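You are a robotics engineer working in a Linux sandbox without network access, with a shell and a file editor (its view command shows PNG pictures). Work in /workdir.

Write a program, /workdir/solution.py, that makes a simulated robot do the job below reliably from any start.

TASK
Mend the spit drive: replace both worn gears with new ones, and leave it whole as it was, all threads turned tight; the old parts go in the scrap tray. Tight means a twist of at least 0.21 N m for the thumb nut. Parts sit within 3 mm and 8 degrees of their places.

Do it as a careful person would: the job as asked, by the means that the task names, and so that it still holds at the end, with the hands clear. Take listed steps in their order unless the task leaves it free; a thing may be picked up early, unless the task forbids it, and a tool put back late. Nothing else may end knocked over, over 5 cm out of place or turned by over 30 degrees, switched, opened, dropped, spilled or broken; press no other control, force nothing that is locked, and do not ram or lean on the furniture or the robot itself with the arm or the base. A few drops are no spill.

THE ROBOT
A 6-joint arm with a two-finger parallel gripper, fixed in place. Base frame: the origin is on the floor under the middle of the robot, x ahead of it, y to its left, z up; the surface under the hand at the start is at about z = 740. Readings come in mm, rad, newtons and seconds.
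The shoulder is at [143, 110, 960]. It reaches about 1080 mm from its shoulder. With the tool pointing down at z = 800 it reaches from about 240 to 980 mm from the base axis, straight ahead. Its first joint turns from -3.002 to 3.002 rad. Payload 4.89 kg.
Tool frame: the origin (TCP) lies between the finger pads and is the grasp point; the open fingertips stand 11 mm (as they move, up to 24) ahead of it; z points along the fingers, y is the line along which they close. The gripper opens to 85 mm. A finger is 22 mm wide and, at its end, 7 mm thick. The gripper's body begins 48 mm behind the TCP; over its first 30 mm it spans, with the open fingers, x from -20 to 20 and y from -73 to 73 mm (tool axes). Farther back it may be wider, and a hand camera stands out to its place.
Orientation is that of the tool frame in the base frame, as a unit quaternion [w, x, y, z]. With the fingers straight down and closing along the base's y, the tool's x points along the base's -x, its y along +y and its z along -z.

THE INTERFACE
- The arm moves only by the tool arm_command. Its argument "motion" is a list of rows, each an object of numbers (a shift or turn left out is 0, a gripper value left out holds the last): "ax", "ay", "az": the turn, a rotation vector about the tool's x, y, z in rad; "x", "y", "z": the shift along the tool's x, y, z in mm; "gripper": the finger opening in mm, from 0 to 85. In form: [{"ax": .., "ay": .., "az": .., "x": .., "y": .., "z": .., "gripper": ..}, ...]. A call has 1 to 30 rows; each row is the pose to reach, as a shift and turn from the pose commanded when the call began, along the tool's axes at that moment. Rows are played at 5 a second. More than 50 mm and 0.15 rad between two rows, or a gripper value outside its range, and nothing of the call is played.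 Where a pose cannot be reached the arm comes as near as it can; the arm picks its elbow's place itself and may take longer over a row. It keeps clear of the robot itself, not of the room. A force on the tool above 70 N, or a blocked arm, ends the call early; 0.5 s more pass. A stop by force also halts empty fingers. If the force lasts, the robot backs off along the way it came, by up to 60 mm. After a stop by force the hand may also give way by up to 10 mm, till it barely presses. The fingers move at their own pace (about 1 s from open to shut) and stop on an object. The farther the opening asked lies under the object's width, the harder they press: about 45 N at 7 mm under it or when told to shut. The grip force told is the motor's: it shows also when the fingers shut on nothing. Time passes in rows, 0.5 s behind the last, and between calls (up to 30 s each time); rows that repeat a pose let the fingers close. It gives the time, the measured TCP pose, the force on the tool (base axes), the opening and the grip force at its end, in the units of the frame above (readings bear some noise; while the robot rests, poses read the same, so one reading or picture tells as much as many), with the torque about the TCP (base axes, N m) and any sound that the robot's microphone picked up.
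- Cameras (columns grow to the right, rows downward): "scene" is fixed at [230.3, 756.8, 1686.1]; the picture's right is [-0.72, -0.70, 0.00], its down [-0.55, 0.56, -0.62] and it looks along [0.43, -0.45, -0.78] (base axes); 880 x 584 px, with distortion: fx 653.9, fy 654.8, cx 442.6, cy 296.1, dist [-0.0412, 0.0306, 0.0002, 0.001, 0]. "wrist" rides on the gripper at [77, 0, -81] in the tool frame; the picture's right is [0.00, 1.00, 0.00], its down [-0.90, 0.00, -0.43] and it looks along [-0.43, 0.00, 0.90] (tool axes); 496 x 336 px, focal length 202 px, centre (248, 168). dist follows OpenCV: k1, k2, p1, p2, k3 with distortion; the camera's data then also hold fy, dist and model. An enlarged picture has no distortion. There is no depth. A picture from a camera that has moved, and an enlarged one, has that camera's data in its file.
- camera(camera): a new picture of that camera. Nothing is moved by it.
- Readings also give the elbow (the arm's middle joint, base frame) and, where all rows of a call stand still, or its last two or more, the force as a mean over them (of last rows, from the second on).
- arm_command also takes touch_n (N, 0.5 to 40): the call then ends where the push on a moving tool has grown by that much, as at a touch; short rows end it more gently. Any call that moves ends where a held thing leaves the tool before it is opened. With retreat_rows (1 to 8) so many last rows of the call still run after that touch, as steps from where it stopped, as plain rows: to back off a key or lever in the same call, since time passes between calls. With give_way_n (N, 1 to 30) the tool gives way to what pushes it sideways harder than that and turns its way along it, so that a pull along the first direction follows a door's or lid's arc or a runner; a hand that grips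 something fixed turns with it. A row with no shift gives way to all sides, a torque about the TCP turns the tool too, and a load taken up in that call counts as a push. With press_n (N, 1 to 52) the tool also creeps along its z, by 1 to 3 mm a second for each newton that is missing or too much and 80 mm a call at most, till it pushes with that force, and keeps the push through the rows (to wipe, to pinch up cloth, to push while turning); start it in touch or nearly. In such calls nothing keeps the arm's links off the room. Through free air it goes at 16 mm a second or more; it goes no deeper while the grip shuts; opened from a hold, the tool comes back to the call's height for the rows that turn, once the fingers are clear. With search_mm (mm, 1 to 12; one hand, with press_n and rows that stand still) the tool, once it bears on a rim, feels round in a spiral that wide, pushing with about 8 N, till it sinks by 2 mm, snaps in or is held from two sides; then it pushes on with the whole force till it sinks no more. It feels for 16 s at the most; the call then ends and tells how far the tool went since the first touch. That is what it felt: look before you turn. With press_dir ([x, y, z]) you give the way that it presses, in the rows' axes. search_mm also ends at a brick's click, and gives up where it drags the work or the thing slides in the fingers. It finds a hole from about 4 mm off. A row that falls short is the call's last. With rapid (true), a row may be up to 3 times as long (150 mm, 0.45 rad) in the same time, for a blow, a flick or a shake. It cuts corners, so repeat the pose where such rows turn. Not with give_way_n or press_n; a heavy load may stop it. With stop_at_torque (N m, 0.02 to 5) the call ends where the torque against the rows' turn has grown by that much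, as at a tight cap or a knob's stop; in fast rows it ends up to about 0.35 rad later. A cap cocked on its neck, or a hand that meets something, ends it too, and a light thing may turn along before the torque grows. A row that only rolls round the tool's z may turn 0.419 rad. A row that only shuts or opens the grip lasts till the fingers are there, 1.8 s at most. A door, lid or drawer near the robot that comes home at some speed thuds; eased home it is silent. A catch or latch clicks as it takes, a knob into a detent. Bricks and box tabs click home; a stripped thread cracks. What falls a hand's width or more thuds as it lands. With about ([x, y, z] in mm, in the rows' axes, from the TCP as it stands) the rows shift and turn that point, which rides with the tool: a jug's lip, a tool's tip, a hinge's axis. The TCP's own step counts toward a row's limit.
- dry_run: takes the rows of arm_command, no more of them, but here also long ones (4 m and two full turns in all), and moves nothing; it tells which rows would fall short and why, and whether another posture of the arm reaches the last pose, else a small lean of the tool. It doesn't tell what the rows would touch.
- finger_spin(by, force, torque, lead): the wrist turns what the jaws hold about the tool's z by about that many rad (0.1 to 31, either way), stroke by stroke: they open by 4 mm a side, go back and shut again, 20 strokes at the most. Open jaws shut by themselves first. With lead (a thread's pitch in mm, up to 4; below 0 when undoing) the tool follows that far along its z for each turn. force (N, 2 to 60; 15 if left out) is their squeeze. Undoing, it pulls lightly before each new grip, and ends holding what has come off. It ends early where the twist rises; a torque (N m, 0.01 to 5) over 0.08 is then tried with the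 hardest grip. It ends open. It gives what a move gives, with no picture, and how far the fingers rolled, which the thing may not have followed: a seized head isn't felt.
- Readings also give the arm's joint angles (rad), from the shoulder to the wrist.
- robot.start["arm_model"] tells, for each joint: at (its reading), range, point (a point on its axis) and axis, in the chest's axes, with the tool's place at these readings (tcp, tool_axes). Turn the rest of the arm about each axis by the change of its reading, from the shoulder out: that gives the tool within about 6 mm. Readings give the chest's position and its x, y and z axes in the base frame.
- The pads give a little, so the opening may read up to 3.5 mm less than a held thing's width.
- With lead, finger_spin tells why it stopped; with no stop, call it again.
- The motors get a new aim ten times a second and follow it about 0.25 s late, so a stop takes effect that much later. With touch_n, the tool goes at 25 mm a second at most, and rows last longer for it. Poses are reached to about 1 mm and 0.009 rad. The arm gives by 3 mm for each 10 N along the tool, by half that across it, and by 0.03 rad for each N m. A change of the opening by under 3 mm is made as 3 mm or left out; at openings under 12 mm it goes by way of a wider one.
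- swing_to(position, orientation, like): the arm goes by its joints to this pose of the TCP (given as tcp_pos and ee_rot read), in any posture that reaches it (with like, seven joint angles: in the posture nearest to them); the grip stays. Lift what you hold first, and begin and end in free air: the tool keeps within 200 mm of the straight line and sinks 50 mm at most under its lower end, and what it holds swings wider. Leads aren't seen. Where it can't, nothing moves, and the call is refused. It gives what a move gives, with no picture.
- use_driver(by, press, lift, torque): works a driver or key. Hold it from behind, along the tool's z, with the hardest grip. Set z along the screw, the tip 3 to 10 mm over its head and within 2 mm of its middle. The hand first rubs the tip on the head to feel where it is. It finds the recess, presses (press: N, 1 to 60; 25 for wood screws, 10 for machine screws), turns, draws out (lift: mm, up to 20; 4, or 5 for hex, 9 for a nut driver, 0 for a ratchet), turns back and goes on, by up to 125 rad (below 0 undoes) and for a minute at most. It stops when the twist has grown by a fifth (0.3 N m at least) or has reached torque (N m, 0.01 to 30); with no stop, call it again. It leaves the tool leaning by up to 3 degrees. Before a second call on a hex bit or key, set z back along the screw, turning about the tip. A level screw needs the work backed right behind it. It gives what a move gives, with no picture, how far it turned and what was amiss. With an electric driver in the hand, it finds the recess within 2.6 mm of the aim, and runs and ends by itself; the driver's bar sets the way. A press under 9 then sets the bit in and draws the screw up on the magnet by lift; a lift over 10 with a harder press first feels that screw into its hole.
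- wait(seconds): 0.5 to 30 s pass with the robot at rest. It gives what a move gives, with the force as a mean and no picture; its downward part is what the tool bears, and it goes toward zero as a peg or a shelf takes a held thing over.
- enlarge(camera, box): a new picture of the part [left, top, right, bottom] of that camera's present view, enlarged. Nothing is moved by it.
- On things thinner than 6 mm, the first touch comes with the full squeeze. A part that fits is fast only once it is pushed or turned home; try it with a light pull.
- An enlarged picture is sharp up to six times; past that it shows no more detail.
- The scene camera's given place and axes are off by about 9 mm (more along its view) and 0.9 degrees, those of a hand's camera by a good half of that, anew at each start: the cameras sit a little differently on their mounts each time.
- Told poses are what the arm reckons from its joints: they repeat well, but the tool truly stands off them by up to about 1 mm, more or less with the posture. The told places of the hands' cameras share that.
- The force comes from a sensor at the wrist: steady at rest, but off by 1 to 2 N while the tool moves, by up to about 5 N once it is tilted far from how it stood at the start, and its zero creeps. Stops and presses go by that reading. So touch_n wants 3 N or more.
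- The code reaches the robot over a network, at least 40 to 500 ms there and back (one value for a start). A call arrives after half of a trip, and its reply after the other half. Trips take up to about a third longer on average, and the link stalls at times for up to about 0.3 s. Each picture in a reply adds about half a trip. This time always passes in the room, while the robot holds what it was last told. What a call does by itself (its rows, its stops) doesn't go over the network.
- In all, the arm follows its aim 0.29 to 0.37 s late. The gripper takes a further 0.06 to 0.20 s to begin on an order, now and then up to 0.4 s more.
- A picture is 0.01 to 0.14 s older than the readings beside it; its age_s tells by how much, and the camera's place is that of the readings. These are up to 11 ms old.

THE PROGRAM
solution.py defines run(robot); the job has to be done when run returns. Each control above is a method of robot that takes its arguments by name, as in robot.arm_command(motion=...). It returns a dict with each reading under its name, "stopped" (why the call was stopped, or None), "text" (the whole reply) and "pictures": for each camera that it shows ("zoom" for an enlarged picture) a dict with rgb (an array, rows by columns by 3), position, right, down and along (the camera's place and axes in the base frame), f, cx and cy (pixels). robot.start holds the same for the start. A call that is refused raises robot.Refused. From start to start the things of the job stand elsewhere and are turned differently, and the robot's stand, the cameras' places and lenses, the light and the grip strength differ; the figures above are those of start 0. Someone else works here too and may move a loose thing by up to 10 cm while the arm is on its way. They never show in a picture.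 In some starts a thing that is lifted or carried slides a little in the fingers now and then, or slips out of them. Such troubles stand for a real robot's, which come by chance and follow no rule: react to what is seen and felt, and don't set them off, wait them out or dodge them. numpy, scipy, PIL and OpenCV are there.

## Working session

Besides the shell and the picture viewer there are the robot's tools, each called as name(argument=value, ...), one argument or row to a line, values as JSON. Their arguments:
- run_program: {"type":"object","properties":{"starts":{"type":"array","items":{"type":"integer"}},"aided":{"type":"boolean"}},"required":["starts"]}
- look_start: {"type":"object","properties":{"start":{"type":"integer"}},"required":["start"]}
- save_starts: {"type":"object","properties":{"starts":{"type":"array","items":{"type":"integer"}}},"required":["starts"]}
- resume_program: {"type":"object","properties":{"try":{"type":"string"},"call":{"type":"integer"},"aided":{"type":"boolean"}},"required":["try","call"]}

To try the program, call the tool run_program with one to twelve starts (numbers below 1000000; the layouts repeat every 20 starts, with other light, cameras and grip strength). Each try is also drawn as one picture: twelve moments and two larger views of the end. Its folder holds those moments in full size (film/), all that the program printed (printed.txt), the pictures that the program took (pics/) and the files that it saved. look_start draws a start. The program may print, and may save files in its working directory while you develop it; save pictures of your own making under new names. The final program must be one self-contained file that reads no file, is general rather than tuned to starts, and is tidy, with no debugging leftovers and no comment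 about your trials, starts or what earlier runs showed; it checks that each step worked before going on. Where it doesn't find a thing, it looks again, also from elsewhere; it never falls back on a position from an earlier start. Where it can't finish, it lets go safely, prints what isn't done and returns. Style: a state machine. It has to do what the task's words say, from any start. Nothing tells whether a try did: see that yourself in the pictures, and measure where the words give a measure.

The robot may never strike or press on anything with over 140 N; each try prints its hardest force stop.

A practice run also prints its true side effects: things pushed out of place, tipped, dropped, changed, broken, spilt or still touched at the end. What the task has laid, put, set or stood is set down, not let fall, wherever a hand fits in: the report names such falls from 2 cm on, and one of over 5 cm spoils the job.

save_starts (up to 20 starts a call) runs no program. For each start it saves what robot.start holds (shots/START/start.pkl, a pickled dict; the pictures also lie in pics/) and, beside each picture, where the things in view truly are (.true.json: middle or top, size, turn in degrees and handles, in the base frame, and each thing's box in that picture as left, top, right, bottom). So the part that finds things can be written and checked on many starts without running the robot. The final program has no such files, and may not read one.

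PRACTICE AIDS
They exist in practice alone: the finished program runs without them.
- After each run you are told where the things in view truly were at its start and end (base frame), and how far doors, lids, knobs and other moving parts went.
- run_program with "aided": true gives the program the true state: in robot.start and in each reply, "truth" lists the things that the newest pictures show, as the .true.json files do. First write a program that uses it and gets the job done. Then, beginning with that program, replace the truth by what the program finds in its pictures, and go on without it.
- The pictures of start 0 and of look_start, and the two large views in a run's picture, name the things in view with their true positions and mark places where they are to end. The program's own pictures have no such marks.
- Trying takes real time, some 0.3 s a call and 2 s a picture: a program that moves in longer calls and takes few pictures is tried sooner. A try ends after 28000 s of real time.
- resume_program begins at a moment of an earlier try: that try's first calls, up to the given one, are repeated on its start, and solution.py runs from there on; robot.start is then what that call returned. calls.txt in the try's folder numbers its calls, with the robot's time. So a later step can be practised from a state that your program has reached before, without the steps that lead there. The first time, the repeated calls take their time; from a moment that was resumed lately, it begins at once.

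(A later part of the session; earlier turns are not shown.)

```bash
cd /workdir && for s in 2 3 5 8; do echo "=== $s"; cat runs/014_start$s/log.txt | cut -c1-220; done
```

```text
=== 2
 t 2.4 p [ 535.   479.7 1019.6] e [ 0.11  0.23 -0.11] F [-0.1, 0.0, -0.4] M [-0.02, -0.03, -0.01] w 85.1 0.0 stop None []
 t 5.0 p [ 534.2  149.3 1019.4] e [0.11 0.   0.23] F [-0.5, 0.2, -0.4] M [-0.06, -0.06, 0.0] w 85.1 0.0 stop None []
 t 8.4 p [684.8 321.1 880. ] e [-80.02   0.32  -0.03] F [-0.2, 0.0, -0.1] M [0.03, -0.04, 0.0] w 85.1 0.0 stop None []
 t 11.4 p [684.9 321.2 880.2] e [-0.34  0.11  0.23] F [-0.1, -0.1, -0.1] M [0.0, -0.04, -0.01] w 85.1 0.1 stop None []
 t 14.3 p [684.8 321.2 880.2] e [80.02  0.06  0.25] F [-0.5, 0.1, -0.4] M [-0.01, -0.07, -0.01] w 85.1 0.1 stop None []
 t 17.1 p [684.3 194.6 869.7] e [14.82 -0.21  0.14] F [-0.7, 0.0, -0.2] M [-0.02, -0.09, -0.03] w 45.2 0.2 stop None []
 t 20.4 p [684.7 194.9 813.4] e [14.93 -0.21  0.14] F [-0.2, 0.2, -0.4] M [-0.04, -0.03, -0.02] w 45.2 0.1 stop None []
grip t 21.9 p [684.7 195.  813.5] e [14.93 -0.21  0.14] F [0.1, 0.5, 0.0] M [-0.05, -0.04, -0.02] w 23.9 33.8 stop None ['mean force: [-0.11, 0.49, -0.13]']
 t 23.9 p [684.3 195.2 849.4] e [14.93 -0.21  0.14] F [0.0, 0.1, -0.8] M [-0.03, -0.03, -0.02] w 23.9 33.4 stop None ['heard: pop']
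   REL hand crank [24.37 -0.95 -0.7 ] -75.0 1 [661.0, 188.0, 850.0]
carry t 25.9 p [485.  239.9 850.1] e [14.93 -0.21  0.14] F [0.3, -0.5, -1.0] M [0.07, 0.0, -0.01] w 23.9 34.9 stop None []
   REL hand crank [24.   -0.74 -0.  ] -75.0 2 [462.0, 233.0, 850.0]
 t 27.3 p [484.6 239.8 780.1] e [14.93 -0.21  0.14] F [-0.1, 0.6, -1.0] M [-0.08, -0.03, -0.03] w 23.9 33.7 stop None []
 t 29.4 p [485.1 239.7 765.4] e [14.93 -0.21  0.14] F [-0.1, -0.3, 0.3] M [0.04, -0.03, -0.01] w 23.9 33.9 stop stopped in row 8: the force on the tool changed by as much as was asked; the commanded pose now lies on the 
 t 31.9 p [484.3 240.4 849.9] e [14.93  0.21 -0.14] F [0.0, -0.3, -1.0] M [0.03, 0.01, -0.03] w 45.2 0.1 stop None []
   REL hand crank [29.14 -0.7  88.02] -76.0 16 [456.0, 232.0, 762.0]
 t 34.1 p [685.1 146.1 849. ] e [ 0.11  0.46 -0.  ] F [-0.6, 0.1, -0.4] M [-0.04, -0.1, -0.03] w 45.2 0.1 stop None []
 t 37.2 p [776.1 353.9 879.2] e [ 0.    0.11 -0.11] F [-0.3, 0.0, -0.4] M [0.02, -0.05, -0.02] w 30.0 0.0 stop None []
gear [776. 354. 752.] {'name': 'idler gear', 'centre': [776.0, 354.0, 752.0], 'size': [41.0, 41.0, 24.0], 'yaw': 48.0, 'tilt': 0, 'foot_top_z': [740.0, 764.0]}
 t 39.5 p [775.8 354.7 823.2] e [ 0.    0.   -0.11] F [-0.5, 0.1, 0.1] M [-0.02, -0.07, -0.01] w 30.0 0.0 stop None []
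{'name': 'idler gear', 'centre': [776.0, 354.0, 752.0], 'size': [41.0, 41.0, 24.0], 'yaw': 48.0, 'tilt': 0, 'foot_top_z': [740.0, 764.0]}
 t 42.5 p [775.3 354.7 775.9] e [ 0.    0.11 -0.11] F [-0.4, 0.1, -0.2] M [-0.01, -0.06, 0.01] w 30.0 0.0 stop None []
grip t 43.8 p [775.3 354.7 775.9] e [ 0.    0.11 -0.11] F [-0.5, 0.1, 0.0] M [-0.01, -0.09, 0.02] w 16.0 34.0 stop None ['mean force: [-0.36, 0.07, -0.19]']
 t 45.0 p [776.  354.8 848.3] e [ 0.    0.11 -0.11] F [-0.2, 0.0, -0.5] M [0.01, -0.03, -0.03] w 16.0 33.8 stop None []
   REL idler gear [-1.05 -0.75 23.3 ] 49.0 0 [777.0, 354.0, 825.0]
carry t 46.6 p [684.5 363.6 848.5] e [ 0.    0.   -0.11] F [-0.5, 0.1, -0.4] M [-0.01, -0.06, -0.02] w 16.0 34.0 stop None []
   REL idler gear [-1.5  -0.55 23.5 ] 49.0 0 [686.0, 363.0, 825.0]
carry t 48.7 p [534.8 550.9 849. ] e [ 0.    0.   -0.11] F [0.0, -0.3, -0.4] M [0.05, -0.01, -0.02] w 16.0 34.5 stop None []
   REL idler gear [-1.2   0.15 24.  ] 49.0 0 [536.0, 551.0, 825.0]
carry t 50.8 p [684.7 363.4 848.8] e [ 0.    0.11 -0.11] F [-0.4, 0.0, -0.2] M [0.01, -0.05, -0.01] w 16.0 33.5 stop None []
   REL idler gear [-1.35 -0.35 23.8 ] 49.0 0 [686.0, 363.0, 825.0]
carry t 53.4 p [384.7 500.  849.5] e [ 0.    0.   -0.11] F [-0.2, -0.3, -0.3] M [0.04, -0.02, 0.0] w 16.0 34.1 stop None []
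   REL idler gear [-1.3   0.05 23.5 ] 49.0 0 [386.0, 500.0, 826.0]
 t 54.6 p [385.  499.9 790.1] e [ 0.    0.   -0.11] F [-0.5, 0.4, -0.4] M [-0.06, -0.08, 0.0] w 16.0 34.2 stop None []
 t 56.7 p [385.1 500.  775.8] e [ 0.    0.   -0.11] F [-0.2, 0.2, 0.5] M [-0.01, -0.08, 0.0] w 16.0 34.0 stop stopped in row 8: the force on the tool changed by as much as was asked; the commanded pose now lies on the ro
 t 59.4 p [385.2 500.3 880.6] e [ 0.    0.   -0.11] F [-0.4, -0.3, -0.4] M [0.04, -0.06, 0.0] w 30.0 0.2 stop None []
 t 61.3 p [597.2 601.4 879.8] e [ 0.    0.11 -0.23] F [-0.2, -0.2, -0.9] M [0.02, -0.04, -0.02] w 30.0 0.0 stop None []
gear [597. 601. 752.] {'name': 'idler gear', 'centre': [597.0, 601.0, 752.0], 'size': [41.0, 41.0, 24.0], 'yaw': -34.0, 'tilt': 0, 'foot_top_z': [740.0, 764.0]}
 t 62.7 p [596.9 601.2 824. ] e [ 0.    0.11 -0.23] F [-0.4, 0.3, -0.3] M [-0.03, -0.04, -0.01] w 30.0 0.0 stop None []
{'name': 'idler gear', 'centre': [597.0, 601.0, 752.0], 'size': [41.0, 41.0, 24.0], 'yaw': -34.0, 'tilt': 0, 'foot_top_z': [740.0, 764.0]}
 t 65.7 p [597.  601.2 776.7] e [ 0.    0.   -0.11] F [-0.6, 0.0, 0.0] M [-0.01, -0.08, 0.0] w 30.0 0.0 stop None []
grip t 67.2 p [597.  601.2 776.7] e [ 0.    0.   -0.11] F [-0.5, -0.1, 0.0] M [0.02, -0.06, 0.0] w 0.0 27.6 stop None ['mean force: [-0.49, -0.01, 0.09]']
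 t 68.4 p [597.1 601.3 849.2] e [ 0.    0.   -0.11] F [-0.1, 0.2, -0.1] M [-0.04, -0.03, -0.02] w 0.0 27.6 stop None []
   REL idler gear [40.1  79.89 97.04] -37.0 0 [557.0, 681.0, 752.0]
carry t 71.5 p [684.9 363.5 848.6] e [ 0.    0.   -0.11] F [-0.5, 0.0, -0.2] M [0.0, -0.05, -0.01] w 0.0 26.8 stop None []
   REL idler gear [298.9  136.69  96.33] 49.0 0 [386.0, 500.0, 752.0]
carry t 74.4 p [535.2 549.8 849.4] e [-0.    0.23  0.11] F [0.0, 0.6, -0.2] M [-0.07, -0.01, -0.01] w 0.0 27.7 stop None []
   REL idler gear [-22.19 131.01  97.57] -37.0 0 [557.0, 681.0, 752.0]
carry t 77.3 p [684.8 364.1 849.5] e [-0.    0.23  0.11] F [-0.6, 0.6, -0.3] M [-0.09, -0.08, -0.01] w 0.0 26.8 stop None []
   REL idler gear [298.41 135.7   98.97] 49.0 0 [386.0, 500.0, 752.0]
carry t 80.7 p [385.7 400.5 850.2] e [-0.    0.23  0.11] F [0.0, 0.1, -0.6] M [-0.02, 0.0, -0.02] w 0.0 27.5 stop None []
   REL idler gear [-0.69 99.3  98.4 ] 49.0 0 [386.0, 500.0, 752.0]
 t 81.8 p [385.  400.1 790.9] e [-0.    0.23  0.11] F [0.1, 0.2, -0.1] M [-0.03, 0.0, 0.0] w 0.0 27.2 stop None []
 t 84.2 p [385.4 400.3 768.6] e [-0.    0.23  0.11] F [0.0, 0.3, -0.3] M [-0.04, -0.01, -0.02] w 0.0 27.4 stop None []
 t 87.1 p [385.4 400.3 880.5] e [-0.    0.23  0.11] F [-0.2, 0.0, -0.5] M [0.02, -0.04, -0.02] w 30.0 0.0 stop None []
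 t 90.0 p [635.6  65.4 879.3] e [-0.    0.23  0.23] F [-0.2, 0.3, 0.0] M [-0.06, -0.06, -0.01] w 30.0 0.0 stop None []
=== 3
 t 3.8 p [ 485.5  679.1 1020.7] e [ 0.  0. -0.] F [0.1, -0.4, -0.2] M [0.06, 0.01, 0.0] w 85.1 0.2 stop None []
 t 7.9 p [ 484.5  350.3 1019.4] e [ 0.  0. -0.] F [-0.1, 0.5, 0.0] M [-0.08, -0.01, 0.0] w 85.1 0.0 stop None []
 t 13.3 p [634.8 521.1 880.3] e [-79.86   0.23  -0.1 ] F [-0.5, 0.0, 0.0] M [-0.01, -0.07, -0.03] w 85.1 0.1 stop None []
 t 17.1 p [634.8 521.2 880.2] e [ 0.    0.11 -0.  ] F [-0.1, 0.2, -0.2] M [-0.05, -0.02, -0.01] w 85.1 0.0 stop None []
 t 20.8 p [635.  520.9 880.2] e [79.86  0.25 -0.06] F [0.0, -0.4, 0.2] M [0.06, 0.0, -0.02] w 85.1 0.0 stop None []
 t 24.3 p [634.7 394.  870.2] e [15.17  0.   -0.  ] F [-0.3, 0.6, -0.4] M [-0.08, -0.02, -0.01] w 45.2 0.1 stop None []
 t 28.1 p [635.2 394.4 813.9] e [15.17  0.   -0.  ] F [0.0, -0.1, 0.2] M [0.01, 0.01, 0.01] w 45.2 0.0 stop None []
grip t 29.9 p [635.2 394.4 814.2] e [15.17 -0.11  0.02] F [0.2, 0.1, 0.5] M [-0.02, 0.0, 0.01] w 23.9 34.6 stop None ['mean force: [-0.05, -0.03, 0.25]']
 t 32.1 p [634.9 394.4 850.1] e [15.17 -0.11  0.02] F [0.1, 0.5, -0.9] M [-0.08, 0.0, -0.01] w 23.9 35.1 stop None ['heard: pop']
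   REL hand crank [24.74  0.08  0.05] -75.0 1 [611.0, 388.0, 850.0]
carry t 35.6 p [435.2 439.8 850.2] e [15.17 -0.11  0.02] F [-0.1, -0.1, -0.7] M [0.04, -0.03, -0.01] w 23.9 35.0 stop None []
   REL hand crank [23.91  0.47  0.15] -75.0 2 [412.0, 434.0, 850.0]
 t 37.9 p [435.5 439.5 779.8] e [15.17 -0.11  0.02] F [0.5, 0.3, -0.6] M [-0.03, 0.05, 0.0] w 23.9 34.4 stop None []
 t 40.2 p [435.7 439.7 766.3] e [15.17 -0.11  0.02] F [0.0, -0.1, 0.1] M [-0.01, 0.0, 0.01] w 23.9 34.7 stop stopped in row 7: the force on the tool changed by as much as was asked; the commanded pose now lies on the row
 t 44.0 p [434.1 440.2 850.8] e [14.7  0.  -0. ] F [-0.5, -0.4, -0.3] M [0.06, -0.06, -0.02] w 45.2 0.1 stop None []
   REL hand crank [30.43  2.61 88.8 ] -86.0 16 [404.0, 435.0, 762.0]
 t 47.3 p [634.4 345.4 849.5] e [-0.46  0.11  0.12] F [-0.4, 0.2, 0.0] M [-0.04, -0.05, -0.01] w 45.2 0.1 stop None []
 t 51.5 p [653.5 691.5 876. ] e [-0.46  0.   -0.  ] F [0.2, -0.1, -0.1] M [0.03, 0.03, -0.02] w 30.0 0.0 stop None ['out of reach, approached as far as the arm can: row 8 (row 8: joint 3 at its end (1 is at the shoulder)
gear [656. 742. 752.] {'name': 'idler gear', 'centre': [656.0, 742.0, 752.0], 'size': [41.0, 41.0, 24.0], 'yaw': -132.0, 'tilt': 0, 'foot_top_z': [740.0, 764.0]}
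 t 54.5 p [653.8 692.6 820.3] e [-0.46  0.   -0.  ] F [-0.6, 0.0, 0.4] M [0.0, -0.07, 0.0] w 30.0 0.0 stop None []
{'name': 'idler gear', 'centre': [656.0, 742.0, 752.0], 'size': [41.0, 41.0, 24.0], 'yaw': -132.0, 'tilt': 0, 'foot_top_z': [740.0, 764.0]}
 t 57.6 p [653.2 692.4 793.5] e [-0.46  0.   -0.  ] F [0.0, 0.6, 1.0] M [-0.06, -0.04, 0.02] w 30.0 0.0 stop stopped in row 3: the force on the tool changed by as much as was asked; the commanded pose now lies on the row
grip t 59.6 p [653.3 692.3 793.5] e [-0.46  0.   -0.  ] F [-0.3, 0.4, 0.3] M [-0.04, -0.04, 0.0] w 0.0 27.1 stop None ['mean force: [-0.29, 0.35, 0.44]']
 t 60.8 p [653.  706.6 810.1] e [ 0.11 -0.11  0.23] F [-0.2, -0.5, 0.1] M [0.07, -0.02, 0.0] w 0.0 27.3 stop None ['out of reach, approached as far as the arm can: row 1 (row 1: joint 3 at its end (1 is at the shoulder);
   REL idler gear [-2.95 35.16 58.25] -132.0 0 [656.0, 742.0, 752.0]
carry t 63.0 p [648.9 666.1 815.7] e [ 0.   -0.11  0.92] F [-3.6, -3.7, 8.1] M [0.0, 0.17, 0.02] w 10.6 1.6 stop stopped in row 3: the force on the tool passed its limit at 70 N (the readings are from after the stop); th
   REL idler gear [-6.97 74.87 64.92] -132.0 0 [656.0, 742.0, 752.0]
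carry t 65.3 p [484.5 754.6 847.1] e [ 0.12 -0.23  0.46] F [-0.3, 0.5, -0.5] M [-0.07, -0.03, -0.01] w 0.0 0.0 stop None ['stops so far: 1, the hardest at 70 N']
   REL idler gear [-171.09  -13.71   95.68] -132.0 0 [656.0, 742.0, 752.0]
carry t 67.5 p [635.6 567.4 846.5] e [ 0.12 -0.11  0.69] F [0.0, 0.0, 0.2] M [-0.01, -0.01, 0.0] w 0.0 0.1 stop None ['stops so far: 1, the hardest at 70 N']
   REL idler gear [171.82 -14.19  93.99] -135.0 0 [464.0, 554.0, 752.0]
carry t 71.6 p [334.9 703.6 845.7] e [ 0.12 -0.23  0.57] F [-0.3, -0.2, -0.6] M [0.04, -0.05, -0.01] w 0.0 0.1 stop None ['stops so far: 1, the hardest at 70 N']
   REL idler gear [-128.43 -150.79   92.71] -135.0 0 [464.0, 554.0, 752.0]
 t 73.7 p [334.9 704.3 785.1] e [ 0.12 -0.23  0.57] F [-0.2, -0.1, 0.1] M [0.03, -0.02, -0.02] w 0.0 0.0 stop None ['stops so far: 1, the hardest at 70 N']
 t 76.3 p [335.  704.2 763.3] e [ 0.12 -0.23  0.57] F [-0.5, 0.0, 0.3] M [0.01, -0.08, 0.0] w 0.0 0.1 stop None ['stops so far: 1, the hardest at 70 N']
 t 79.3 p [334.3 703.1 875.3] e [ 0.12 -0.23  0.57] F [-0.1, -0.1, -0.5] M [0.02, -0.02, -0.01] w 30.0 0.1 stop None ['stops so far: 1, the hardest at 70 N']
 t 81.3 p [465.  557.4 875. ] e [ 0.12 -0.11  0.69] F [-0.1, -0.2, 0.2] M [0.0, 0.0, -0.01] w 30.0 0.1 stop None ['stops so far: 1, the hardest at 70 N']
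gear [464. 554. 752.] {'name': 'idler gear', 'centre': [464.0, 554.0, 752.0], 'size': [41.0, 41.0, 24.0], 'yaw': -135.0, 'tilt': 0, 'foot_top_z': [740.0, 764.0]}
 t 83.4 p [464.2 558.1 820.3] e [ 0.12 -0.11  0.46] F [-0.1, 0.4, 0.3] M [-0.06, -0.01, 0.0] w 30.0 0.1 stop None ['stops so far: 1, the hardest at 70 N']
{'name': 'idler gear', 'centre': [464.0, 554.0, 752.0], 'size': [41.0, 41.0, 24.0], 'yaw': -135.0, 'tilt': 0, 'foot_top_z': [740.0, 764.0]}
 t 86.9 p [464.8 558.5 772.8] e [ 0.12 -0.23  0.57] F [-0.2, -0.1, 0.8] M [0.03, -0.03, 0.02] w 30.0 0.1 stop None ['stops so far: 1, the hardest at 70 N']
grip t 88.5 p [465.1 558.3 773.5] e [ 0.12 -0.23  0.46] F [-0.8, -1.2, 4.7] M [-0.03, -0.04, 0.0] w 16.0 34.9 stop None ['mean force: [-0.47, -1.2, 3.95]', 'stops so far: 1, the hardest at 70 N']
 t 89.8 p [464.1 557.7 845.4] e [ 0.12 -0.11  0.46] F [-0.8, 0.2, -0.6] M [-0.01, -0.1, -0.02] w 16.0 34.7 stop None ['stops so far: 1, the hardest at 70 N']
   REL idler gear [ 1.14  1.13 21.41] -135.0 0 [463.0, 559.0, 824.0]
carry t 93.1 p [635.1 568.  846.1] e [ 0.12 -0.34  0.46] F [-0.4, -0.6, -0.5] M [0.09, -0.05, -0.01] w 16.0 35.1 stop None ['stops so far: 1, the hardest at 70 N']
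   REL idler gear [ 1.22  0.83 21.1 ] -135.0 0 [634.0, 569.0, 825.0]
carry t 96.1 p [485.5 754.2 846.9] e [ 0.12 -0.34  0.46] F [0.1, -0.3, -0.3] M [0.05, 0.01, -0.01] w 16.0 35.1 stop None ['stops so far: 1, the hardest at 70 N']
   REL idler gear [ 1.62  0.64 20.9 ] -135.0 0 [484.0, 755.0, 826.0]
carry t 98.2 p [635.6 567.6 845.9] e [ 0.12 -0.23  0.57] F [-0.5, -0.3, -0.3] M [0.04, -0.07, 0.0] w 16.0 34.4 stop None ['stops so far: 1, the hardest at 70 N']
   REL idler gear [ 0.69  0.18 21.9 ] -135.0 0 [635.0, 568.0, 824.0]
carry t 101.3 p [334.8 603.8 844.4] e [ 0.12 -0.46  0.46] F [-0.1, 0.2, -0.6] M [-0.02, -0.01, -0.02] w 16.0 34.5 stop None ['stops so far: 1, the hardest at 70 N']
   REL idler gear [ 0.97  1.03 21.4 ] -135.0 0 [334.0, 605.0, 823.0]
 t 102.7 p [335.8 603.9 784.5] e [ 0.12 -0.34  0.57] F [-0.5, -0.2, 0.1] M [0.03, -0.07, 0.0] w 16.0 34.9 stop None ['stops so far: 1, the hardest at 70 N']
 t 105.0 p [335.7 603.8 773.4] e [ 0.12 -0.34  0.46] F [-0.2, 0.4, 0.2] M [-0.08, 0.0, -0.01] w 16.0 34.4 stop stopped in row 6: the force on the tool changed by as much as was asked; the commanded pose now lies on the r
 t 108.3 p [335.  600.4 880.8] e [ 0.11 -0.11  0.11] F [0.2, -0.1, -0.2] M [0.04, 0.02, -0.02] w 30.0 0.0 stop None ['stops so far: 1, the hardest at 70 N']
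 t 112.0 p [584.8 270.  879.8] e [0.11 0.11 0.11] F [-0.1, 0.0, -0.1] M [0.01, 0.0, -0.01] w 30.0 0.1 stop None ['stops so far: 1, the hardest at 70 N']
=== 5
 t 4.4 p [ 535.5  429.4 1020.4] e [ 0.  0. -0.] F [0.2, 0.7, -0.1] M [-0.1, 0.02, 0.02] w 85.3 0.0 stop None []
 t 7.9 p [ 535.2  100.3 1019.9] e [ 0.  0. -0.] F [-0.4, 0.8, 0.1] M [-0.12, -0.07, 0.02] w 85.3 0.0 stop None []
 t 12.2 p [685.4 271.  879.8] e [-80.1    0.07  -0.09] F [-0.1, 0.3, 0.4] M [-0.06, -0.01, 0.01] w 85.3 0.0 stop None []
 t 15.1 p [684.7 270.6 879.9] e [ 0.11 -0.11 -0.11] F [-0.4, 0.4, 0.4] M [-0.08, -0.05, 0.0] w 85.3 0.1 stop None []
 t 18.0 p [684.6 270.5 879.8] e [80.02 -0.01  0.16] F [-0.3, 0.3, 0.2] M [-0.04, -0.04, 0.01] w 85.3 0.1 stop None []
 t 20.7 p [685.2 144.7 870.6] e [14.93  0.04  0.34] F [-0.1, 0.6, 0.0] M [-0.12, 0.0, 0.01] w 45.4 0.1 stop None []
 t 23.9 p [685.  144.8 814.3] e [15.06  0.03  0.23] F [0.2, 1.1, 0.2] M [-0.15, 0.02, 0.02] w 45.4 0.1 stop None []
grip t 25.4 p [685.  144.8 814.4] e [15.06  0.03  0.23] F [0.3, 0.9, 0.1] M [-0.1, 0.03, 0.01] w 24.1 45.6 stop None ['mean force: [0.25, 0.99, 0.29]']
 t 27.3 p [685.  144.7 850.2] e [15.06  0.03  0.23] F [-0.4, 0.9, -0.4] M [-0.13, -0.1, -0.01] w 24.1 44.8 stop None ['heard: pop']
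   REL hand crank [23.95 -0.49  0.19] -75.0 1 [662.0, 138.0, 850.0]
carry t 29.2 p [484.8 189.7 850.3] e [15.06 -0.02 -0.11] F [0.0, 0.7, -0.4] M [-0.08, -0.02, 0.03] w 24.1 44.5 stop None []
   REL hand crank [24.46  0.68  0.31] -75.0 1 [461.0, 184.0, 850.0]
 t 30.6 p [484.6 189.3 780.2] e [15.06 -0.02 -0.11] F [0.0, 0.7, -0.8] M [-0.09, -0.04, 0.0] w 24.1 44.6 stop None []
 t 32.6 p [485.7 189.8 766.1] e [15.06 -0.02 -0.11] F [-0.3, 0.5, 0.0] M [-0.07, -0.08, 0.01] w 24.1 45.4 stop stopped in row 7: the force on the tool changed by as much as was asked; the commanded pose now lies on the r
 t 35.1 p [483.8 189.6 850.6] e [15.06 -0.13 -0.1 ] F [0.3, 0.9, -0.5] M [-0.15, 0.03, 0.0] w 44.6 0.1 stop None []
   REL hand crank [29.75 -2.81 88.56] -62.0 16 [456.0, 179.0, 762.0]
 t 37.3 p [684.7  95.5 849.8] e [ 0.23  0.23 -0.  ] F [-0.4, 0.8, 0.0] M [-0.11, -0.06, 0.01] w 44.6 0.1 stop None []
 t 40.0 p [739.7 448.9 880.1] e [-0.34  0.11 -0.11] F [0.0, 0.8, 0.2] M [-0.12, -0.01, 0.0] w 29.9 0.0 stop None []
gear [740. 449. 752.] {'name': 'idler gear', 'centre': [740.0, 449.0, 752.0], 'size': [41.0, 41.0, 24.0], 'yaw': 102.0, 'tilt': 0, 'foot_top_z': [740.0, 764.0]}
 t 41.3 p [739.8 448.2 825.6] e [-0.34  0.   -0.11] F [0.2, 0.6, 0.3] M [-0.09, 0.0, 0.02] w 29.9 0.1 stop None []
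{'name': 'idler gear', 'centre': [740.0, 449.0, 752.0], 'size': [41.0, 41.0, 24.0], 'yaw': 102.0, 'tilt': 0, 'foot_top_z': [740.0, 764.0]}
 t 44.2 p [739.9 448.4 777.6] e [-0.34  0.   -0.  ] F [-0.2, 0.7, 0.0] M [-0.11, -0.04, 0.01] w 29.9 0.0 stop None []
grip t 45.7 p [739.8 448.4 777.6] e [-0.34  0.   -0.  ] F [-0.3, 0.8, 0.3] M [-0.13, -0.04, 0.01] w 15.5 44.6 stop None ['mean force: [-0.3, 0.74, 0.15]']
 t 46.8 p [739.8 448.2 850.7] e [-0.34  0.   -0.  ] F [-0.4, 0.8, -0.4] M [-0.12, -0.07, 0.0] w 15.5 44.8 stop None []
   REL idler gear [-0.2 -0.2 25.7] 102.0 0 [740.0, 448.0, 825.0]
carry t 49.5 p [685.1 312.8 850.3] e [-0.34  0.   -0.  ] F [-0.4, 1.1, 0.1] M [-0.17, -0.07, -0.01] w 15.5 45.2 stop None []
   REL idler gear [-0.9   0.21 25.3 ] 102.0 0 [686.0, 313.0, 825.0]
carry t 52.3 p [535.7 499.6 850.3] e [-0.34  0.   -0.  ] F [-0.3, 0.8, -0.4] M [-0.11, -0.05, 0.02] w 15.5 44.7 stop None []
   REL idler gear [-0.3  0.4 25.3] 103.0 0 [536.0, 500.0, 825.0]
carry t 54.4 p [685.6 312.4 850.3] e [-0.34  0.   -0.11] F [-0.4, 1.3, -0.2] M [-0.18, -0.07, 0.0] w 15.5 44.3 stop None []
   REL idler gear [-0.4  -0.35 25.3 ] 103.0 0 [686.0, 312.0, 825.0]
carry t 56.9 p [385.4 449.9 850.8] e [-0.34  0.   -0.  ] F [-0.1, 0.7, -0.1] M [-0.09, -0.03, 0.02] w 15.5 44.9 stop None []
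   REL idler gear [-0.6  0.1 25.8] 103.0 0 [386.0, 450.0, 825.0]
 t 58.2 p [385.1 449.7 790.7] e [-0.34  0.   -0.  ] F [-0.4, 0.6, 0.1] M [-0.12, -0.07, 0.02] w 15.5 45.7 stop None []
 t 60.2 p [385.6 449.8 777.7] e [-0.34  0.   -0.  ] F [-0.2, 0.8, 0.8] M [-0.11, -0.06, 0.01] w 15.5 45.2 stop stopped in row 7: the force on the tool changed by as much as was asked; the commanded pose now lies on the r
 t 62.8 p [384.9 449.4 880.4] e [ 0.23  0.11 -0.11] F [-0.1, 1.0, -0.3] M [-0.14, -0.02, 0.0] w 30.2 0.1 stop None []
 t 65.5 p [762.5 299.1 879.5] e [ 0.23  0.34 -0.12] F [-0.1, 0.5, -0.2] M [-0.1, -0.01, 0.02] w 30.2 0.1 stop None []
gear [762. 298. 752.] {'name': 'idler gear', 'centre': [762.0, 298.0, 752.0], 'size': [41.0, 41.0, 24.0], 'yaw': -170.0, 'tilt': 0, 'foot_top_z': [740.0, 764.0]}
 t 66.8 p [763.  299.4 824.5] e [ 0.23  0.11 -0.11] F [0.1, 0.9, 0.3] M [-0.12, 0.01, 0.03] w 30.2 0.1 stop None []
{'name': 'idler gear', 'centre': [770.0, 355.0, 752.0], 'size': [41.0, 41.0, 24.0], 'yaw': -171.0, 'tilt': 0, 'foot_top_z': [740.0, 764.0]}
 t 69.7 p [762.4 299.9 776.3] e [ 0.23  0.11 -0.11] F [-0.1, 0.7, 0.2] M [-0.1, -0.01, 0.02] w 30.2 0.0 stop None []
grip t 71.0 p [762.4 299.9 776.3] e [ 0.23  0.11 -0.11] F [-0.1, 0.7, 0.2] M [-0.11, -0.02, 0.01] w 0.0 32.4 stop None ['mean force: [-0.1, 0.85, 0.4]']
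 t 72.1 p [762.7 299.8 849.6] e [ 0.23  0.11 -0.11] F [-0.4, 0.7, -0.1] M [-0.09, -0.06, 0.01] w 0.0 33.1 stop None []
   REL idler gear [-10.81  78.35  97.42] -172.0 0 [773.0, 378.0, 752.0]
carry t 73.4 p [685.2 314.2 850.1] e [ 0.23 -0.11 -0.11] F [-0.2, 0.8, -0.3] M [-0.1, -0.01, 0.01] w 0.0 32.6 stop None []
   REL idler gear [-87.86  63.64  98.15] -172.0 0 [773.0, 378.0, 752.0]
carry t 75.3 p [534.  500.8 849.6] e [ 0.23 -0.   -0.23] F [0.1, 1.0, -0.3] M [-0.13, 0.0, 0.01] w 0.0 33.5 stop None []
   REL idler gear [148.2  -49.82  97.8 ] 103.0 0 [386.0, 450.0, 752.0]
carry t 78.2 p [684.5 315.4 849.5] e [ 0.23  0.11 -0.11] F [-0.5, 1.2, -0.2] M [-0.15, -0.06, 0.0] w 0.0 33.2 stop None []
   REL idler gear [-88.94  62.44  97.2 ] -172.0 0 [773.0, 378.0, 752.0]
carry t 81.4 p [385.  349.9 849.5] e [ 0.23  0.11 -0.11] F [-0.4, 0.5, -0.2] M [-0.06, -0.07, -0.01] w 0.0 33.1 stop None []
   REL idler gear [ -1.6  100.29  97.3 ] 103.0 0 [386.0, 450.0, 752.0]
 t 82.5 p [385.2 350.  789.3] e [0.23 0.   0.11] F [-0.3, 1.2, 0.4] M [-0.17, -0.06, 0.01] w 0.0 32.1 stop None []
 t 84.8 p [385.4 350.  767.5] e [0.23 0.   0.11] F [-0.6, 0.9, 0.1] M [-0.12, -0.08, 0.01] w 0.0 33.2 stop None []
 t 87.7 p [385.  349.8 879.6] e [ 0.23 -0.11  0.11] F [-0.2, 0.6, -0.3] M [-0.1, -0.03, 0.01] w 29.9 0.1 stop None []
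 t 91.5 p [651.6 -52.7 879. ] e [0.23 0.   0.11] F [-0.3, 0.6, -0.2] M [-0.1, -0.04, 0.0] w 29.9 0.0 stop None []
=== 8
 t 4.0 p [ 534.8  380.8 1019.9] e [ 0.    0.   -0.11] F [0.4, -0.4, -0.1] M [0.06, 0.07, 0.01] w 85.2 0.1 stop None []
 t 7.2 p [ 535.6   50.1 1019.6] e [0.   0.   0.23] F [0.8, 0.5, -0.6] M [-0.07, 0.1, 0.01] w 85.2 0.0 stop None []
 t 11.8 p [684.8 221.1 879.7] e [-79.77  -0.26  -0.22] F [0.6, 0.2, 0.0] M [-0.04, 0.08, 0.0] w 85.2 0.0 stop None []
 t 15.4 p [685.  221.1 879.9] e [-0.11 -0.23 -0.  ] F [0.3, 1.0, 0.8] M [-0.14, 0.04, 0.0] w 85.2 0.1 stop None []
 t 19.0 p [685.  221.3 879.8] e [79.86  0.06  0.25] F [0.8, 0.5, -0.3] M [-0.08, 0.1, -0.01] w 85.2 0.1 stop None []
 t 22.4 p [685.2  94.8 870.4] e [15.17 -0.2   0.26] F [0.3, 1.6, 0.0] M [-0.23, 0.05, 0.0] w 45.2 0.1 stop None []
 t 26.3 p [684.8  95.2 813.9] e [14.82 -0.08  0.24] F [0.0, 0.5, 0.4] M [-0.07, 0.0, 0.0] w 45.2 0.1 stop None []
grip t 28.1 p [684.8  95.2 814.1] e [14.82 -0.08  0.24] F [0.4, 0.2, 0.5] M [-0.02, 0.03, 0.0] w 24.0 32.1 stop None ['mean force: [0.08, 0.43, 0.42]']
 t 30.2 p [685.2  95.5 849.8] e [14.82 -0.08  0.24] F [0.5, 1.0, -1.0] M [-0.13, 0.06, -0.01] w 24.0 32.3 stop None ['heard: pop']
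   REL hand crank [24.09 -0.35 -0.26] -75.0 1 [662.0, 89.0, 850.0]
carry t 32.9 p [485.5 140.1 850.2] e [14.82 -0.21  0.14] F [0.2, 0.9, -1.0] M [-0.11, 0.02, -0.01] w 24.0 31.8 stop None []
   REL hand crank [24.28  0.11  0.1 ] -75.0 1 [462.0, 134.0, 850.0]
 t 34.8 p [485.1 139.7 780.2] e [14.82 -0.2   0.26] F [0.1, 0.6, -0.4] M [-0.07, 0.0, 0.0] w 24.0 31.8 stop None []
 t 37.2 p [485.2 139.6 765.7] e [14.82 -0.08  0.24] F [1.0, 0.4, 0.1] M [-0.07, 0.11, 0.01] w 24.0 31.4 stop stopped in row 8: the force on the tool changed by as much as was asked; the commanded pose now lies on the row
 t 40.3 p [484.6 140.4 849.3] e [15.29  0.05 -0.47] F [0.1, 0.2, -1.2] M [-0.02, 0.02, -0.01] w 45.2 0.1 stop None []
   REL hand crank [29.54  0.11 87.39] -75.0 16 [456.0, 132.0, 762.0]
 t 43.8 p [686.1  47.1 850.2] e [ 0.11 -0.   -0.34] F [0.4, 0.8, 0.0] M [-0.12, 0.06, -0.01] w 45.2 0.0 stop None []
 t 47.5 p [677.5 473.5 878.4] e [ 0.11  0.11 -0.34] F [0.2, 0.1, 0.2] M [-0.02, 0.01, 0.01] w 30.0 0.0 stop None []
gear [678. 472. 752.] {'name': 'idler gear', 'centre': [678.0, 472.0, 752.0], 'size': [41.0, 41.0, 24.0], 'yaw': -128.0, 'tilt': 0, 'foot_top_z': [740.0, 764.0]}
 t 49.6 p [676.8 473.3 823.3] e [ 0.11  0.11 -0.34] F [0.5, 0.9, 0.3] M [-0.13, 0.07, 0.01] w 30.0 0.2 stop None []
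{'name': 'idler gear', 'centre': [678.0, 472.0, 752.0], 'size': [41.0, 41.0, 24.0], 'yaw': -128.0, 'tilt': 0, 'foot_top_z': [740.0, 764.0]}
 t 53.2 p [676.9 473.  775.2] e [ 0.11  0.11 -0.34] F [0.6, 0.6, 0.3] M [-0.09, 0.1, 0.01] w 30.0 0.1 stop None []
grip t 55.0 p [676.9 473.  775.4] e [ 0.11  0.11 -0.23] F [0.3, 0.5, 0.4] M [-0.09, 0.04, 0.01] w 15.9 32.0 stop None ['mean force: [0.43, 0.37, 0.33]']
 t 56.7 p [677.1 473.4 848.5] e [ 0.11  0.11 -0.34] F [0.6, 0.5, 0.1] M [-0.08, 0.07, -0.01] w 0.0 24.7 stop stopped in row 2: the held thing left the tool; the commanded pose is now the measured one ['stopped in row 2: 
   REL idler gear [ 3.91  0.19 96.51] -97.0 0 [673.0, 473.0, 752.0]
carry t 59.3 p [684.9 262.8 849.2] e [0.11 0.   0.11] F [0.9, 0.5, 0.2] M [-0.1, 0.15, 0.01] w 0.0 24.7 stop None []
   REL idler gear [ 11.48 210.03  97.62] -97.0 0 [673.0, 473.0, 752.0]
carry t 61.5 p [534.9 449.7 850.2] e [ 0.11 -0.   -0.23] F [0.1, 0.2, -0.2] M [-0.01, 0.01, 0.01] w 0.0 25.0 stop None []
   REL idler gear [ 5.89  6.7  98.17] -25.0 0 [529.0, 456.0, 752.0]
carry t 63.7 p [684.7 263.  850.1] e [ 0.11  0.11 -0.  ] F [-0.2, -0.1, -0.1] M [-0.01, -0.02, -0.01] w 0.0 25.2 stop None []
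   REL idler gear [ 11.08 210.02  98.12] -97.0 0 [673.0, 473.0, 752.0]
carry t 67.1 p [384.4 400.2 849.8] e [ 0.11 -0.   -0.11] F [0.5, 0.3, -0.6] M [-0.03, 0.05, 0.0] w 0.0 25.1 stop None []
   REL idler gear [-144.71   55.71   97.69] -25.0 0 [529.0, 456.0, 752.0]
 t 68.5 p [385.  400.2 789.7] e [ 0.11  0.11 -0.11] F [0.7, 0.2, 0.4] M [-0.03, 0.09, 0.02] w 0.0 24.7 stop None []
 t 71.1 p [385.4 400.3 768.2] e [ 0.11  0.11 -0.11] F [0.6, 0.7, 0.2] M [-0.1, 0.07, 0.0] w 0.0 24.3 stop None []
 t 74.5 p [384.4 399.9 880.4] e [ 0.11  0.   -0.  ] F [0.1, 0.6, 0.1] M [-0.1, 0.03, 0.01] w 30.0 0.1 stop None []
 t 76.3 p [529.3 456.  880.3] e [ 0.11  0.23 -0.11] F [0.6, 0.6, 0.5] M [-0.08, 0.08, 0.01] w 30.0 0.0 stop None []
gear [529. 456. 752.] {'name': 'idler gear', 'centre': [529.0, 456.0, 752.0], 'size': [41.0, 41.0, 24.0], 'yaw': -25.0, 'tilt': 0, 'foot_top_z': [740.0, 764.0]}
 t 78.4 p [529.3 456.1 825.2] e [ 0.11  0.11 -0.11] F [0.5, 0.2, -0.5] M [-0.02, 0.08, 0.02] w 30.0 0.0 stop None []
{'name': 'idler gear', 'centre': [529.0, 456.0, 752.0], 'size': [41.0, 41.0, 24.0], 'yaw': -25.0, 'tilt': 0, 'foot_top_z': [740.0, 764.0]}
 t 82.0 p [529.  456.  777.1] e [ 0.11  0.11 -0.11] F [0.0, 0.5, 0.9] M [-0.07, 0.0, 0.0] w 30.0 0.1 stop None []
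grip t 83.8 p [528.9 456.  776.9] e [ 0.11  0.11 -0.11] F [0.0, 0.3, 0.7] M [-0.04, 0.0, 0.01] w 14.8 32.4 stop None ['mean force: [0.01, 0.52, 0.74]']
 t 85.2 p [529.4 455.9 850.5] e [ 0.11  0.11 -0.11] F [0.1, 0.7, -0.7] M [-0.09, 0.0, -0.01] w 14.8 31.8 stop None []
   REL idler gear [ 0.35  0.15 25.5 ] -25.0 0 [529.0, 456.0, 825.0]
carry t 88.9 p [685.1 263.  849.4] e [ 0.11  0.11 -0.11] F [1.1, 0.9, 0.1] M [-0.13, 0.17, 0.01] w 14.8 31.7 stop None []
   REL idler gear [ 0.05  0.05 25.4 ] -25.0 0 [685.0, 263.0, 824.0]
carry t 92.0 p [535.  450.1 850.2] e [ 0.11  0.11 -0.  ] F [0.5, 0.0, -0.7] M [0.01, 0.08, 0.01] w 14.8 32.1 stop None []
   REL idler gear [-0.05 -0.1  25.2 ] -25.0 0 [535.0, 450.0, 825.0]
carry t 94.3 p [684.7 262.8 849.8] e [ 0.11  0.11 -0.11] F [-0.3, 1.5, -0.6] M [-0.21, -0.03, 0.01] w 14.8 31.4 stop None []
   REL idler gear [-0.35  0.25 24.8 ] -25.0 0 [685.0, 263.0, 825.0]
carry t 97.3 p [384.7 299.6 849.9] e [ 0.11  0.   -0.  ] F [-0.3, 0.7, 0.2] M [-0.1, -0.04, 0.0] w 14.8 31.3 stop None []
   REL idler gear [ 0.7 -0.6 24.9] -25.0 0 [384.0, 299.0, 825.0]
 t 98.7 p [384.8 300.1 789.6] e [ 0.11  0.11 -0.11] F [0.4, 0.5, -0.2] M [-0.07, 0.04, 0.02] w 14.8 31.4 stop None []
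 t 100.9 p [385.3 300.  776.7] e [ 0.11  0.11 -0.11] F [0.6, 0.0, 0.2] M [0.01, 0.1, -0.01] w 14.8 32.1 stop stopped in row 7: the force on the tool changed by as much as was asked; the commanded pose now lies on the row
 t 104.1 p [384.7 300.  880.3] e [ 0.11  0.   -0.  ] F [0.4, -0.1, -0.3] M [0.02, 0.06, -0.01] w 30.0 0.0 stop None []
 t 107.3 p [ 648.6 -106.   879.4] e [0.11 0.23 0.11] F [-0.4, 0.6, -0.1] M [-0.1, -0.06, 0.01] w 30.0 0.1 stop None []
```

```bash
cd /workdir
grep -h "out of reach" runs/014_start*/log.txt | cut -c100-900 | head -5
python3 - <<'E'
import pickle,json,glob,numpy as np
np.set_printoptions(precision=1,suppress=True,linewidth=200)
d=pickle.load(open('shots/3/start.pkl','rb'))
print(d.keys()); print(json.dumps(d['arm_model'],indent=0).replace('\n',' ')); print(d['text'])
for s in range(20):
    d=pickle.load(open(f'shots/{s}/start.pkl','rb'))
    T=json.load(open(glob.glob(f'shots/{s}/pics/*scene.true.json')[0]))
    T=T['things'] if isinstance(T,dict) else T
    am=d['arm_model']
    j=am['joints'] if 'joints' in am else am
    sh=np.array(j[0]['point'])+np.array(d['chest position'])
    out=[]
    for t in T:
        if t['name'] in('idler gear','scrap tray','thumb nut'):
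            c=np.array(t.get('centre',t.get('top')))
            out.append((t['name'][:5],int(np.linalg.norm(c[:2]-sh[:2]))))
    print(s,sh,d['tcp_pos'],out)
E
```

```text
.5 0.0 stop None ['out of reach, approached as far as the arm can: row 10 (row 10: joint 3 at its end (1 is at the shoulder); short by 10.0 mm and 0.0 rad)']
0 0.0 stop None ['out of reach, approached as far as the arm can: row 8 (row 8: joint 3 at its end (1 is at the shoulder); short by 5.0 mm and 0.0 rad)']
27.3 stop None ['out of reach, approached as far as the arm can: row 1 (row 1: joint 3 at its end (1 is at the shoulder); short by 16.0 mm and 0.0 rad)']
dict_keys(['stopped', 'text', 'clock', 'tcp_pos', 'ee_rot', 'wrist_force', 'moment', 'grip_width', 'grip_force', 'joint angles', 'elbow', 'chest position', 'chest axes', 'pictures', 'arm_model'])
{ "at": [ 0.28536, -0.28047, 0.0, 1.96681, 1.68564, 1.5708, 0.28571 ], "range": [ [ -2.96706, 2.96706 ], [ -1.65806, 1.95477 ], [ 0.0, 0.0 ], [ 0.03491, 2.86234 ], [ -1.15192, 4.76475 ], [ -2.96706, 2.96706 ], [ -3.05433, 3.05433 ] ], "point": [ [ 60.0, 0.0, 0.0 ], [ 21.2, 132.4, 0.0 ], [ 21.2, 132.4, 0.0 ], [ -54.8, -26.4, 408.4 ], [ 318.8, 83.2, 363.2 ], [ 283.1, 205.1, 363.2 ], [ 379.0, 233.2, 263.1 ] ], "axis": [ [ 0.0, 0.0, 1.0 ], [ -0.2815, 0.9596, 0.0 ], [ 0.0, 0.0, 0.0 ], [ -0.2815, 0.9596, 0.0 ], [ 0.2815, -0.9596, 0.0 ], [ -0.9596, -0.2815, 0.0007 ], [ -0.0007, -0.0002, -1.0 ] ], "slides": [ false, false, false, false, false, false, false ], "tcp": [ 378.9, 233.2, 121.1 ], "tool_axes": [ [ -1.0, 0.0003, 0.0007 ], [ 0.0003, 1.0, -0.0002 ], [ -0.0007, -0.0002, -1.0 ] ] }
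clock: 0.0
tcp_pos: [379.0, 233.1, 1081.2]
ee_rot: [0.0, 0.0, 1.0, 0.0]
wrist_force: [0.2, 0.0, 0.1]
moment: [0.0, 0.03, 0.0]
grip_width: 85.1
grip_force: 0.0
joint angles: [0.284, -0.281, 0.0, 1.967, 1.686, 1.571, 0.286]
elbow: [-55.2, -26.0, 1368.0]
chest position: [-0.1, 0.1, 959.9]
chest axes: [[1.0, 0.0, 0.0], [0.0, 1.0, 0.0], [0.0, 0.0, 1.0]]Traceback (most recent call last):
  File "<stdin>", line 11, in <module>
KeyError: 0
```

```bash
cd /workdir && python3 - <<'E'
import pickle,json,glob,numpy as np
np.set_printoptions(precision=1,suppress=True,linewidth=200)
for s in range(20):
    d=pickle.load(open(f'shots/{s}/start.pkl','rb'))
    T=json.load(open(glob.glob(f'shots/{s}/pics/*scene.true.json')[0]))
    T=T['things'] if isinstance(T,dict) else T
    am=d['arm_model']
    sh=np.array(am['point'][0])+np.array(d['chest position'])
    out=[]
    for t in T:
        if t['name'] in('idler gear','scrap tray','thumb nut'):
            c=np.array(t.get('centre',t.get('top')))
            out.append((t['name'][:5],int(np.linalg.norm(c[:2]-sh[:2]))))
    print(s,sh,np.array(d['tcp_pos']),out)
E
grep -l "out of reach" runs/014_start*/log.txt
```

```text
0 [ 59.8  -0.2 959.9] [ 569.  -216.5 1080.2] [('idler', 998), ('idler', 805), ('thumb', 813), ('thumb', 690), ('scrap', 640), ('scrap', 640)]
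1 [ 60.    0.  960.1] [ 560.1   16.3 1034.7] [('idler', 677), ('idler', 920), ('thumb', 786), ('thumb', 681), ('scrap', 642), ('scrap', 642)]
2 [ 59.9   0.1 960. ] [ 215.1  493.7 1067. ] [('idler', 798), ('idler', 805), ('thumb', 772), ('thumb', 641), ('scrap', 578)]
3 [ 59.9   0.1 959.9] [ 379.   233.1 1081.2] [('idler', 951), ('idler', 685), ('thumb', 870), ('thumb', 671), ('scrap', 589), ('scrap', 589)]
4 [ 59.9   0.  960.1] [ 258.3  409.9 1025.1] [('idler', 920), ('idler', 726), ('thumb', 870), ('thumb', 671), ('scrap', 574)]
5 [ 59.9  -0.1 959.9] [ 558.5 -157.9 1086.7] [('idler', 815), ('idler', 762), ('thumb', 744), ('thumb', 632), ('scrap', 592), ('scrap', 592)]
6 [ 60.2   0.  960.1] [ 375.1 -442.5 1071.4] [('idler', 745), ('idler', 853), ('thumb', 861), ('thumb', 721), ('scrap', 659), ('scrap', 659)]
7 [ 59.9   0.  960.1] [ 605.6  -85.8 1024.9] [('idler', 782), ('idler', 944), ('thumb', 835), ('thumb', 671), ('scrap', 597), ('scrap', 597)]
8 [ 59.9   0.1 959.9] [ 425.  -240.6 1068.7] [('idler', 777), ('idler', 654), ('thumb', 718), ('thumb', 626), ('scrap', 599), ('scrap', 599)]
9 [ 59.9  -0.1 960. ] [ 583.    31.  1103.5] [('idler', 785), ('idler', 515), ('thumb', 803), ('thumb', 655), ('scrap', 591), ('scrap', 591)]
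10 [ 60.1  -0.1 960.1] [ 377.4  243.5 1042.3] [('idler', 678), ('idler', 821), ('thumb', 802), ('thumb', 654), ('scrap', 591), ('scrap', 591)]
11 [ 59.9   0.  959.9] [ 559.8  -14.6 1039.8] [('idler', 488), ('idler', 807), ('thumb', 732), ('thumb', 593), ('scrap', 533), ('scrap', 533)]
12 [ 60.1   0.  960. ] [ 560.2  -18.1 1103.9] [('idler', 757), ('idler', 837), ('thumb', 842), ('thumb', 702), ('scrap', 594), ('scrap', 594)]
13 [ 60.    0.2 959.9] [ 556.9   59.5 1100.7] [('idler', 984), ('idler', 849), ('thumb', 798), ('thumb', 625), ('scrap', 548), ('scrap', 548)]
14 [ 59.9  -0.1 960. ] [ 598.7 -117.3 1076.1] [('idler', 815), ('idler', 846), ('thumb', 702), ('thumb', 583), ('scrap', 542), ('scrap', 542)]
15 [ 60.2   0.1 960. ] [ 329.6  440.8 1074.6] [('idler', 874), ('idler', 562), ('thumb', 702), ('thumb', 582), ('scrap', 542)]
16 [ 59.9   0.  960. ] [ 559.6  -29.3 1096.1] [('idler', 550), ('idler', 808), ('thumb', 702), ('thumb', 583), ('scrap', 542), ('scrap', 542)]
17 [ 60.    0.  960.1] [ 432.1  293.  1096.3] [('idler', 725), ('idler', 807), ('thumb', 744), ('thumb', 632), ('scrap', 592)]
18 [ 60.1  -0.1 959.9] [ 553.8  158.5 1075.9] [('idler', 772), ('idler', 474), ('thumb', 702), ('thumb', 582), ('scrap', 542), ('scrap', 542)]
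19 [ 60.   0. 960.] [ 309.3  419.6 1019.5] [('idler', 884), ('idler', 639), ('thumb', 813), ('thumb', 690), ('scrap', 640)]
runs/014_start1/log.txt
runs/014_start3/log.txt
```

```bash
cd /workdir && cat > lay.py <<'E'
import pickle,json,glob,numpy as np,cv2
def truth(s):
    T=json.load(open(glob.glob(f'shots/{s}/pics/*scene.true.json')[0]))
    return T['things'] if isinstance(T,dict) else T
if __name__=='__main__':
    for t in truth(0): print(t)
    tiles=[]
    for s in range(20):
        T=truth(s)
        cov=[t for t in T if t['name']=='drive cover'][0]
        a=np.radians(cov['yaw']); R=np.array([[np.cos(a),-np.sin(a)],[np.sin(a),np.cos(a)]]); O=np.array(cov['centre'][:2])
        k=0.33
        im=np.full((300,400,3),255,np.uint8)
        P=lambda p:tuple(int(v) for v in (np.array([200+30,110])+np.array([1,-1])*k*(R.T@(np.array(p[:2])-O))))
        cv2.circle(im,P([60,0]),int(920*k),(200,200,200),1)
        for t in T:
            c=np.array(t.get('centre',t.get('top')))[:2]; sz=t['size']; y=np.radians(t.get('yaw',0))
            if t['name'] in('idler gear','thumb nut'): cv2.circle(im,P(c),int(sz[0]/2*k),(255,0,0) if 'idler' in t['name'] else (0,0,0),-1)
            elif sz[0]<1000:
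                Q=np.array([[np.cos(y),-np.sin(y)],[np.sin(y),np.cos(y)]])
                pts=[P(c+Q@(np.array([sx*sz[0],sy*sz[1]])/2)) for sx,sy in((1,1),(1,-1),(-1,-1),(-1,1))]
                cv2.polylines(im,[np.array(pts)],True,(0,0,200) if 'cover' in t['name'] else (90,90,90),1)
        cv2.putText(im,str(s),(5,20),0,0.7,(0,0,0),2); cv2.rectangle(im,(0,0),(399,299),(0,0,0),1)
        tiles.append(im)
    cv2.imwrite('lay.png',np.vstack([np.hstack(tiles[i*4:i*4+4]) for i in range(5)]))
E
python3 lay.py
```

```text
{'name': 'spit gear', 'centre': [735.0, 405.0, 770.0], 'size': [53.0, 53.0, 45.0], 'yaw': -90.0, 'tilt': 0, 'foot_top_z': [748.0, 793.0], 'box': [355, 345, 368, 360]}
{'name': 'spit gear', 'centre': [735.0, 321.0, 770.0], 'size': [53.0, 53.0, 45.0], 'yaw': -90.0, 'tilt': 0, 'foot_top_z': [748.0, 793.0], 'box': [393, 316, 404, 330]}
{'name': 'spit gear', 'centre': [735.0, 237.0, 770.0], 'size': [53.0, 53.0, 45.0], 'yaw': -90.0, 'tilt': 0, 'foot_top_z': [748.0, 793.0], 'box': [427, 289, 438, 302]}
{'name': 'idler gear', 'centre': [731.0, 739.0, 752.0], 'size': [41.0, 41.0, 24.0], 'yaw': 133.0, 'tilt': 0, 'foot_top_z': [740.0, 764.0], 'box': [181, 491, 211, 521]}
{'name': 'idler gear', 'centre': [639.0, 560.0, 752.0], 'size': [41.0, 41.0, 24.0], 'yaw': 139.0, 'tilt': 0, 'foot_top_z': [740.0, 764.0], 'box': [316, 450, 344, 478]}
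{'name': 'crank gear', 'centre': [734.0, 195.0, 773.0], 'size': [41.0, 41.0, 50.0], 'yaw': -75.0, 'tilt': 2, 'foot_top_z': [748.0, 799.0], 'box': [443, 284, 454, 289]}
{'name': 'drive cover', 'centre': [735.0, 300.0, 787.0], 'size': [340.0, 80.0, 26.0], 'yaw': -90.0, 'tilt': 0, 'foot_top_z': [774.0, 800.0], 'box': [316, 254, 489, 395]}
{'name': 'thumb nut', 'centre': [735.0, 454.0, 785.0], 'size': [30.0, 30.0, 16.0], 'yaw': -90.0, 'tilt': 0, 'foot_top_z': [777.0, 793.0], 'box': [329, 360, 348, 379]}
{'name': 'thumb nut', 'centre': [735.0, 146.0, 785.0], 'size': [30.0, 30.0, 16.0], 'yaw': -90.0, 'tilt': 0, 'foot_top_z': [777.0, 793.0], 'box': [459, 258, 475, 274]}
{'name': 'hand crank', 'centre': [711.0, 189.0, 814.0], 'size': [24.0, 69.0, 52.0], 'yaw': -75.0, 'tilt': 2, 'foot_top_z': [787.0, 841.0], 'box': [443, 269, 481, 291]}
{'name': 'scrap tray', 'top': [700.0, -5.0, 744.0], 'size': [118.0, 88.0], 'yaw': -90.0}
{'name': 'scrap tray', 'centre': [700.0, -5.0, 755.0], 'size': [130.0, 100.0, 30.0], 'yaw': -90.0, 'tilt': 0, 'foot_top_z': [740.0, 770.0], 'box': [492, 210, 572, 279]}
```

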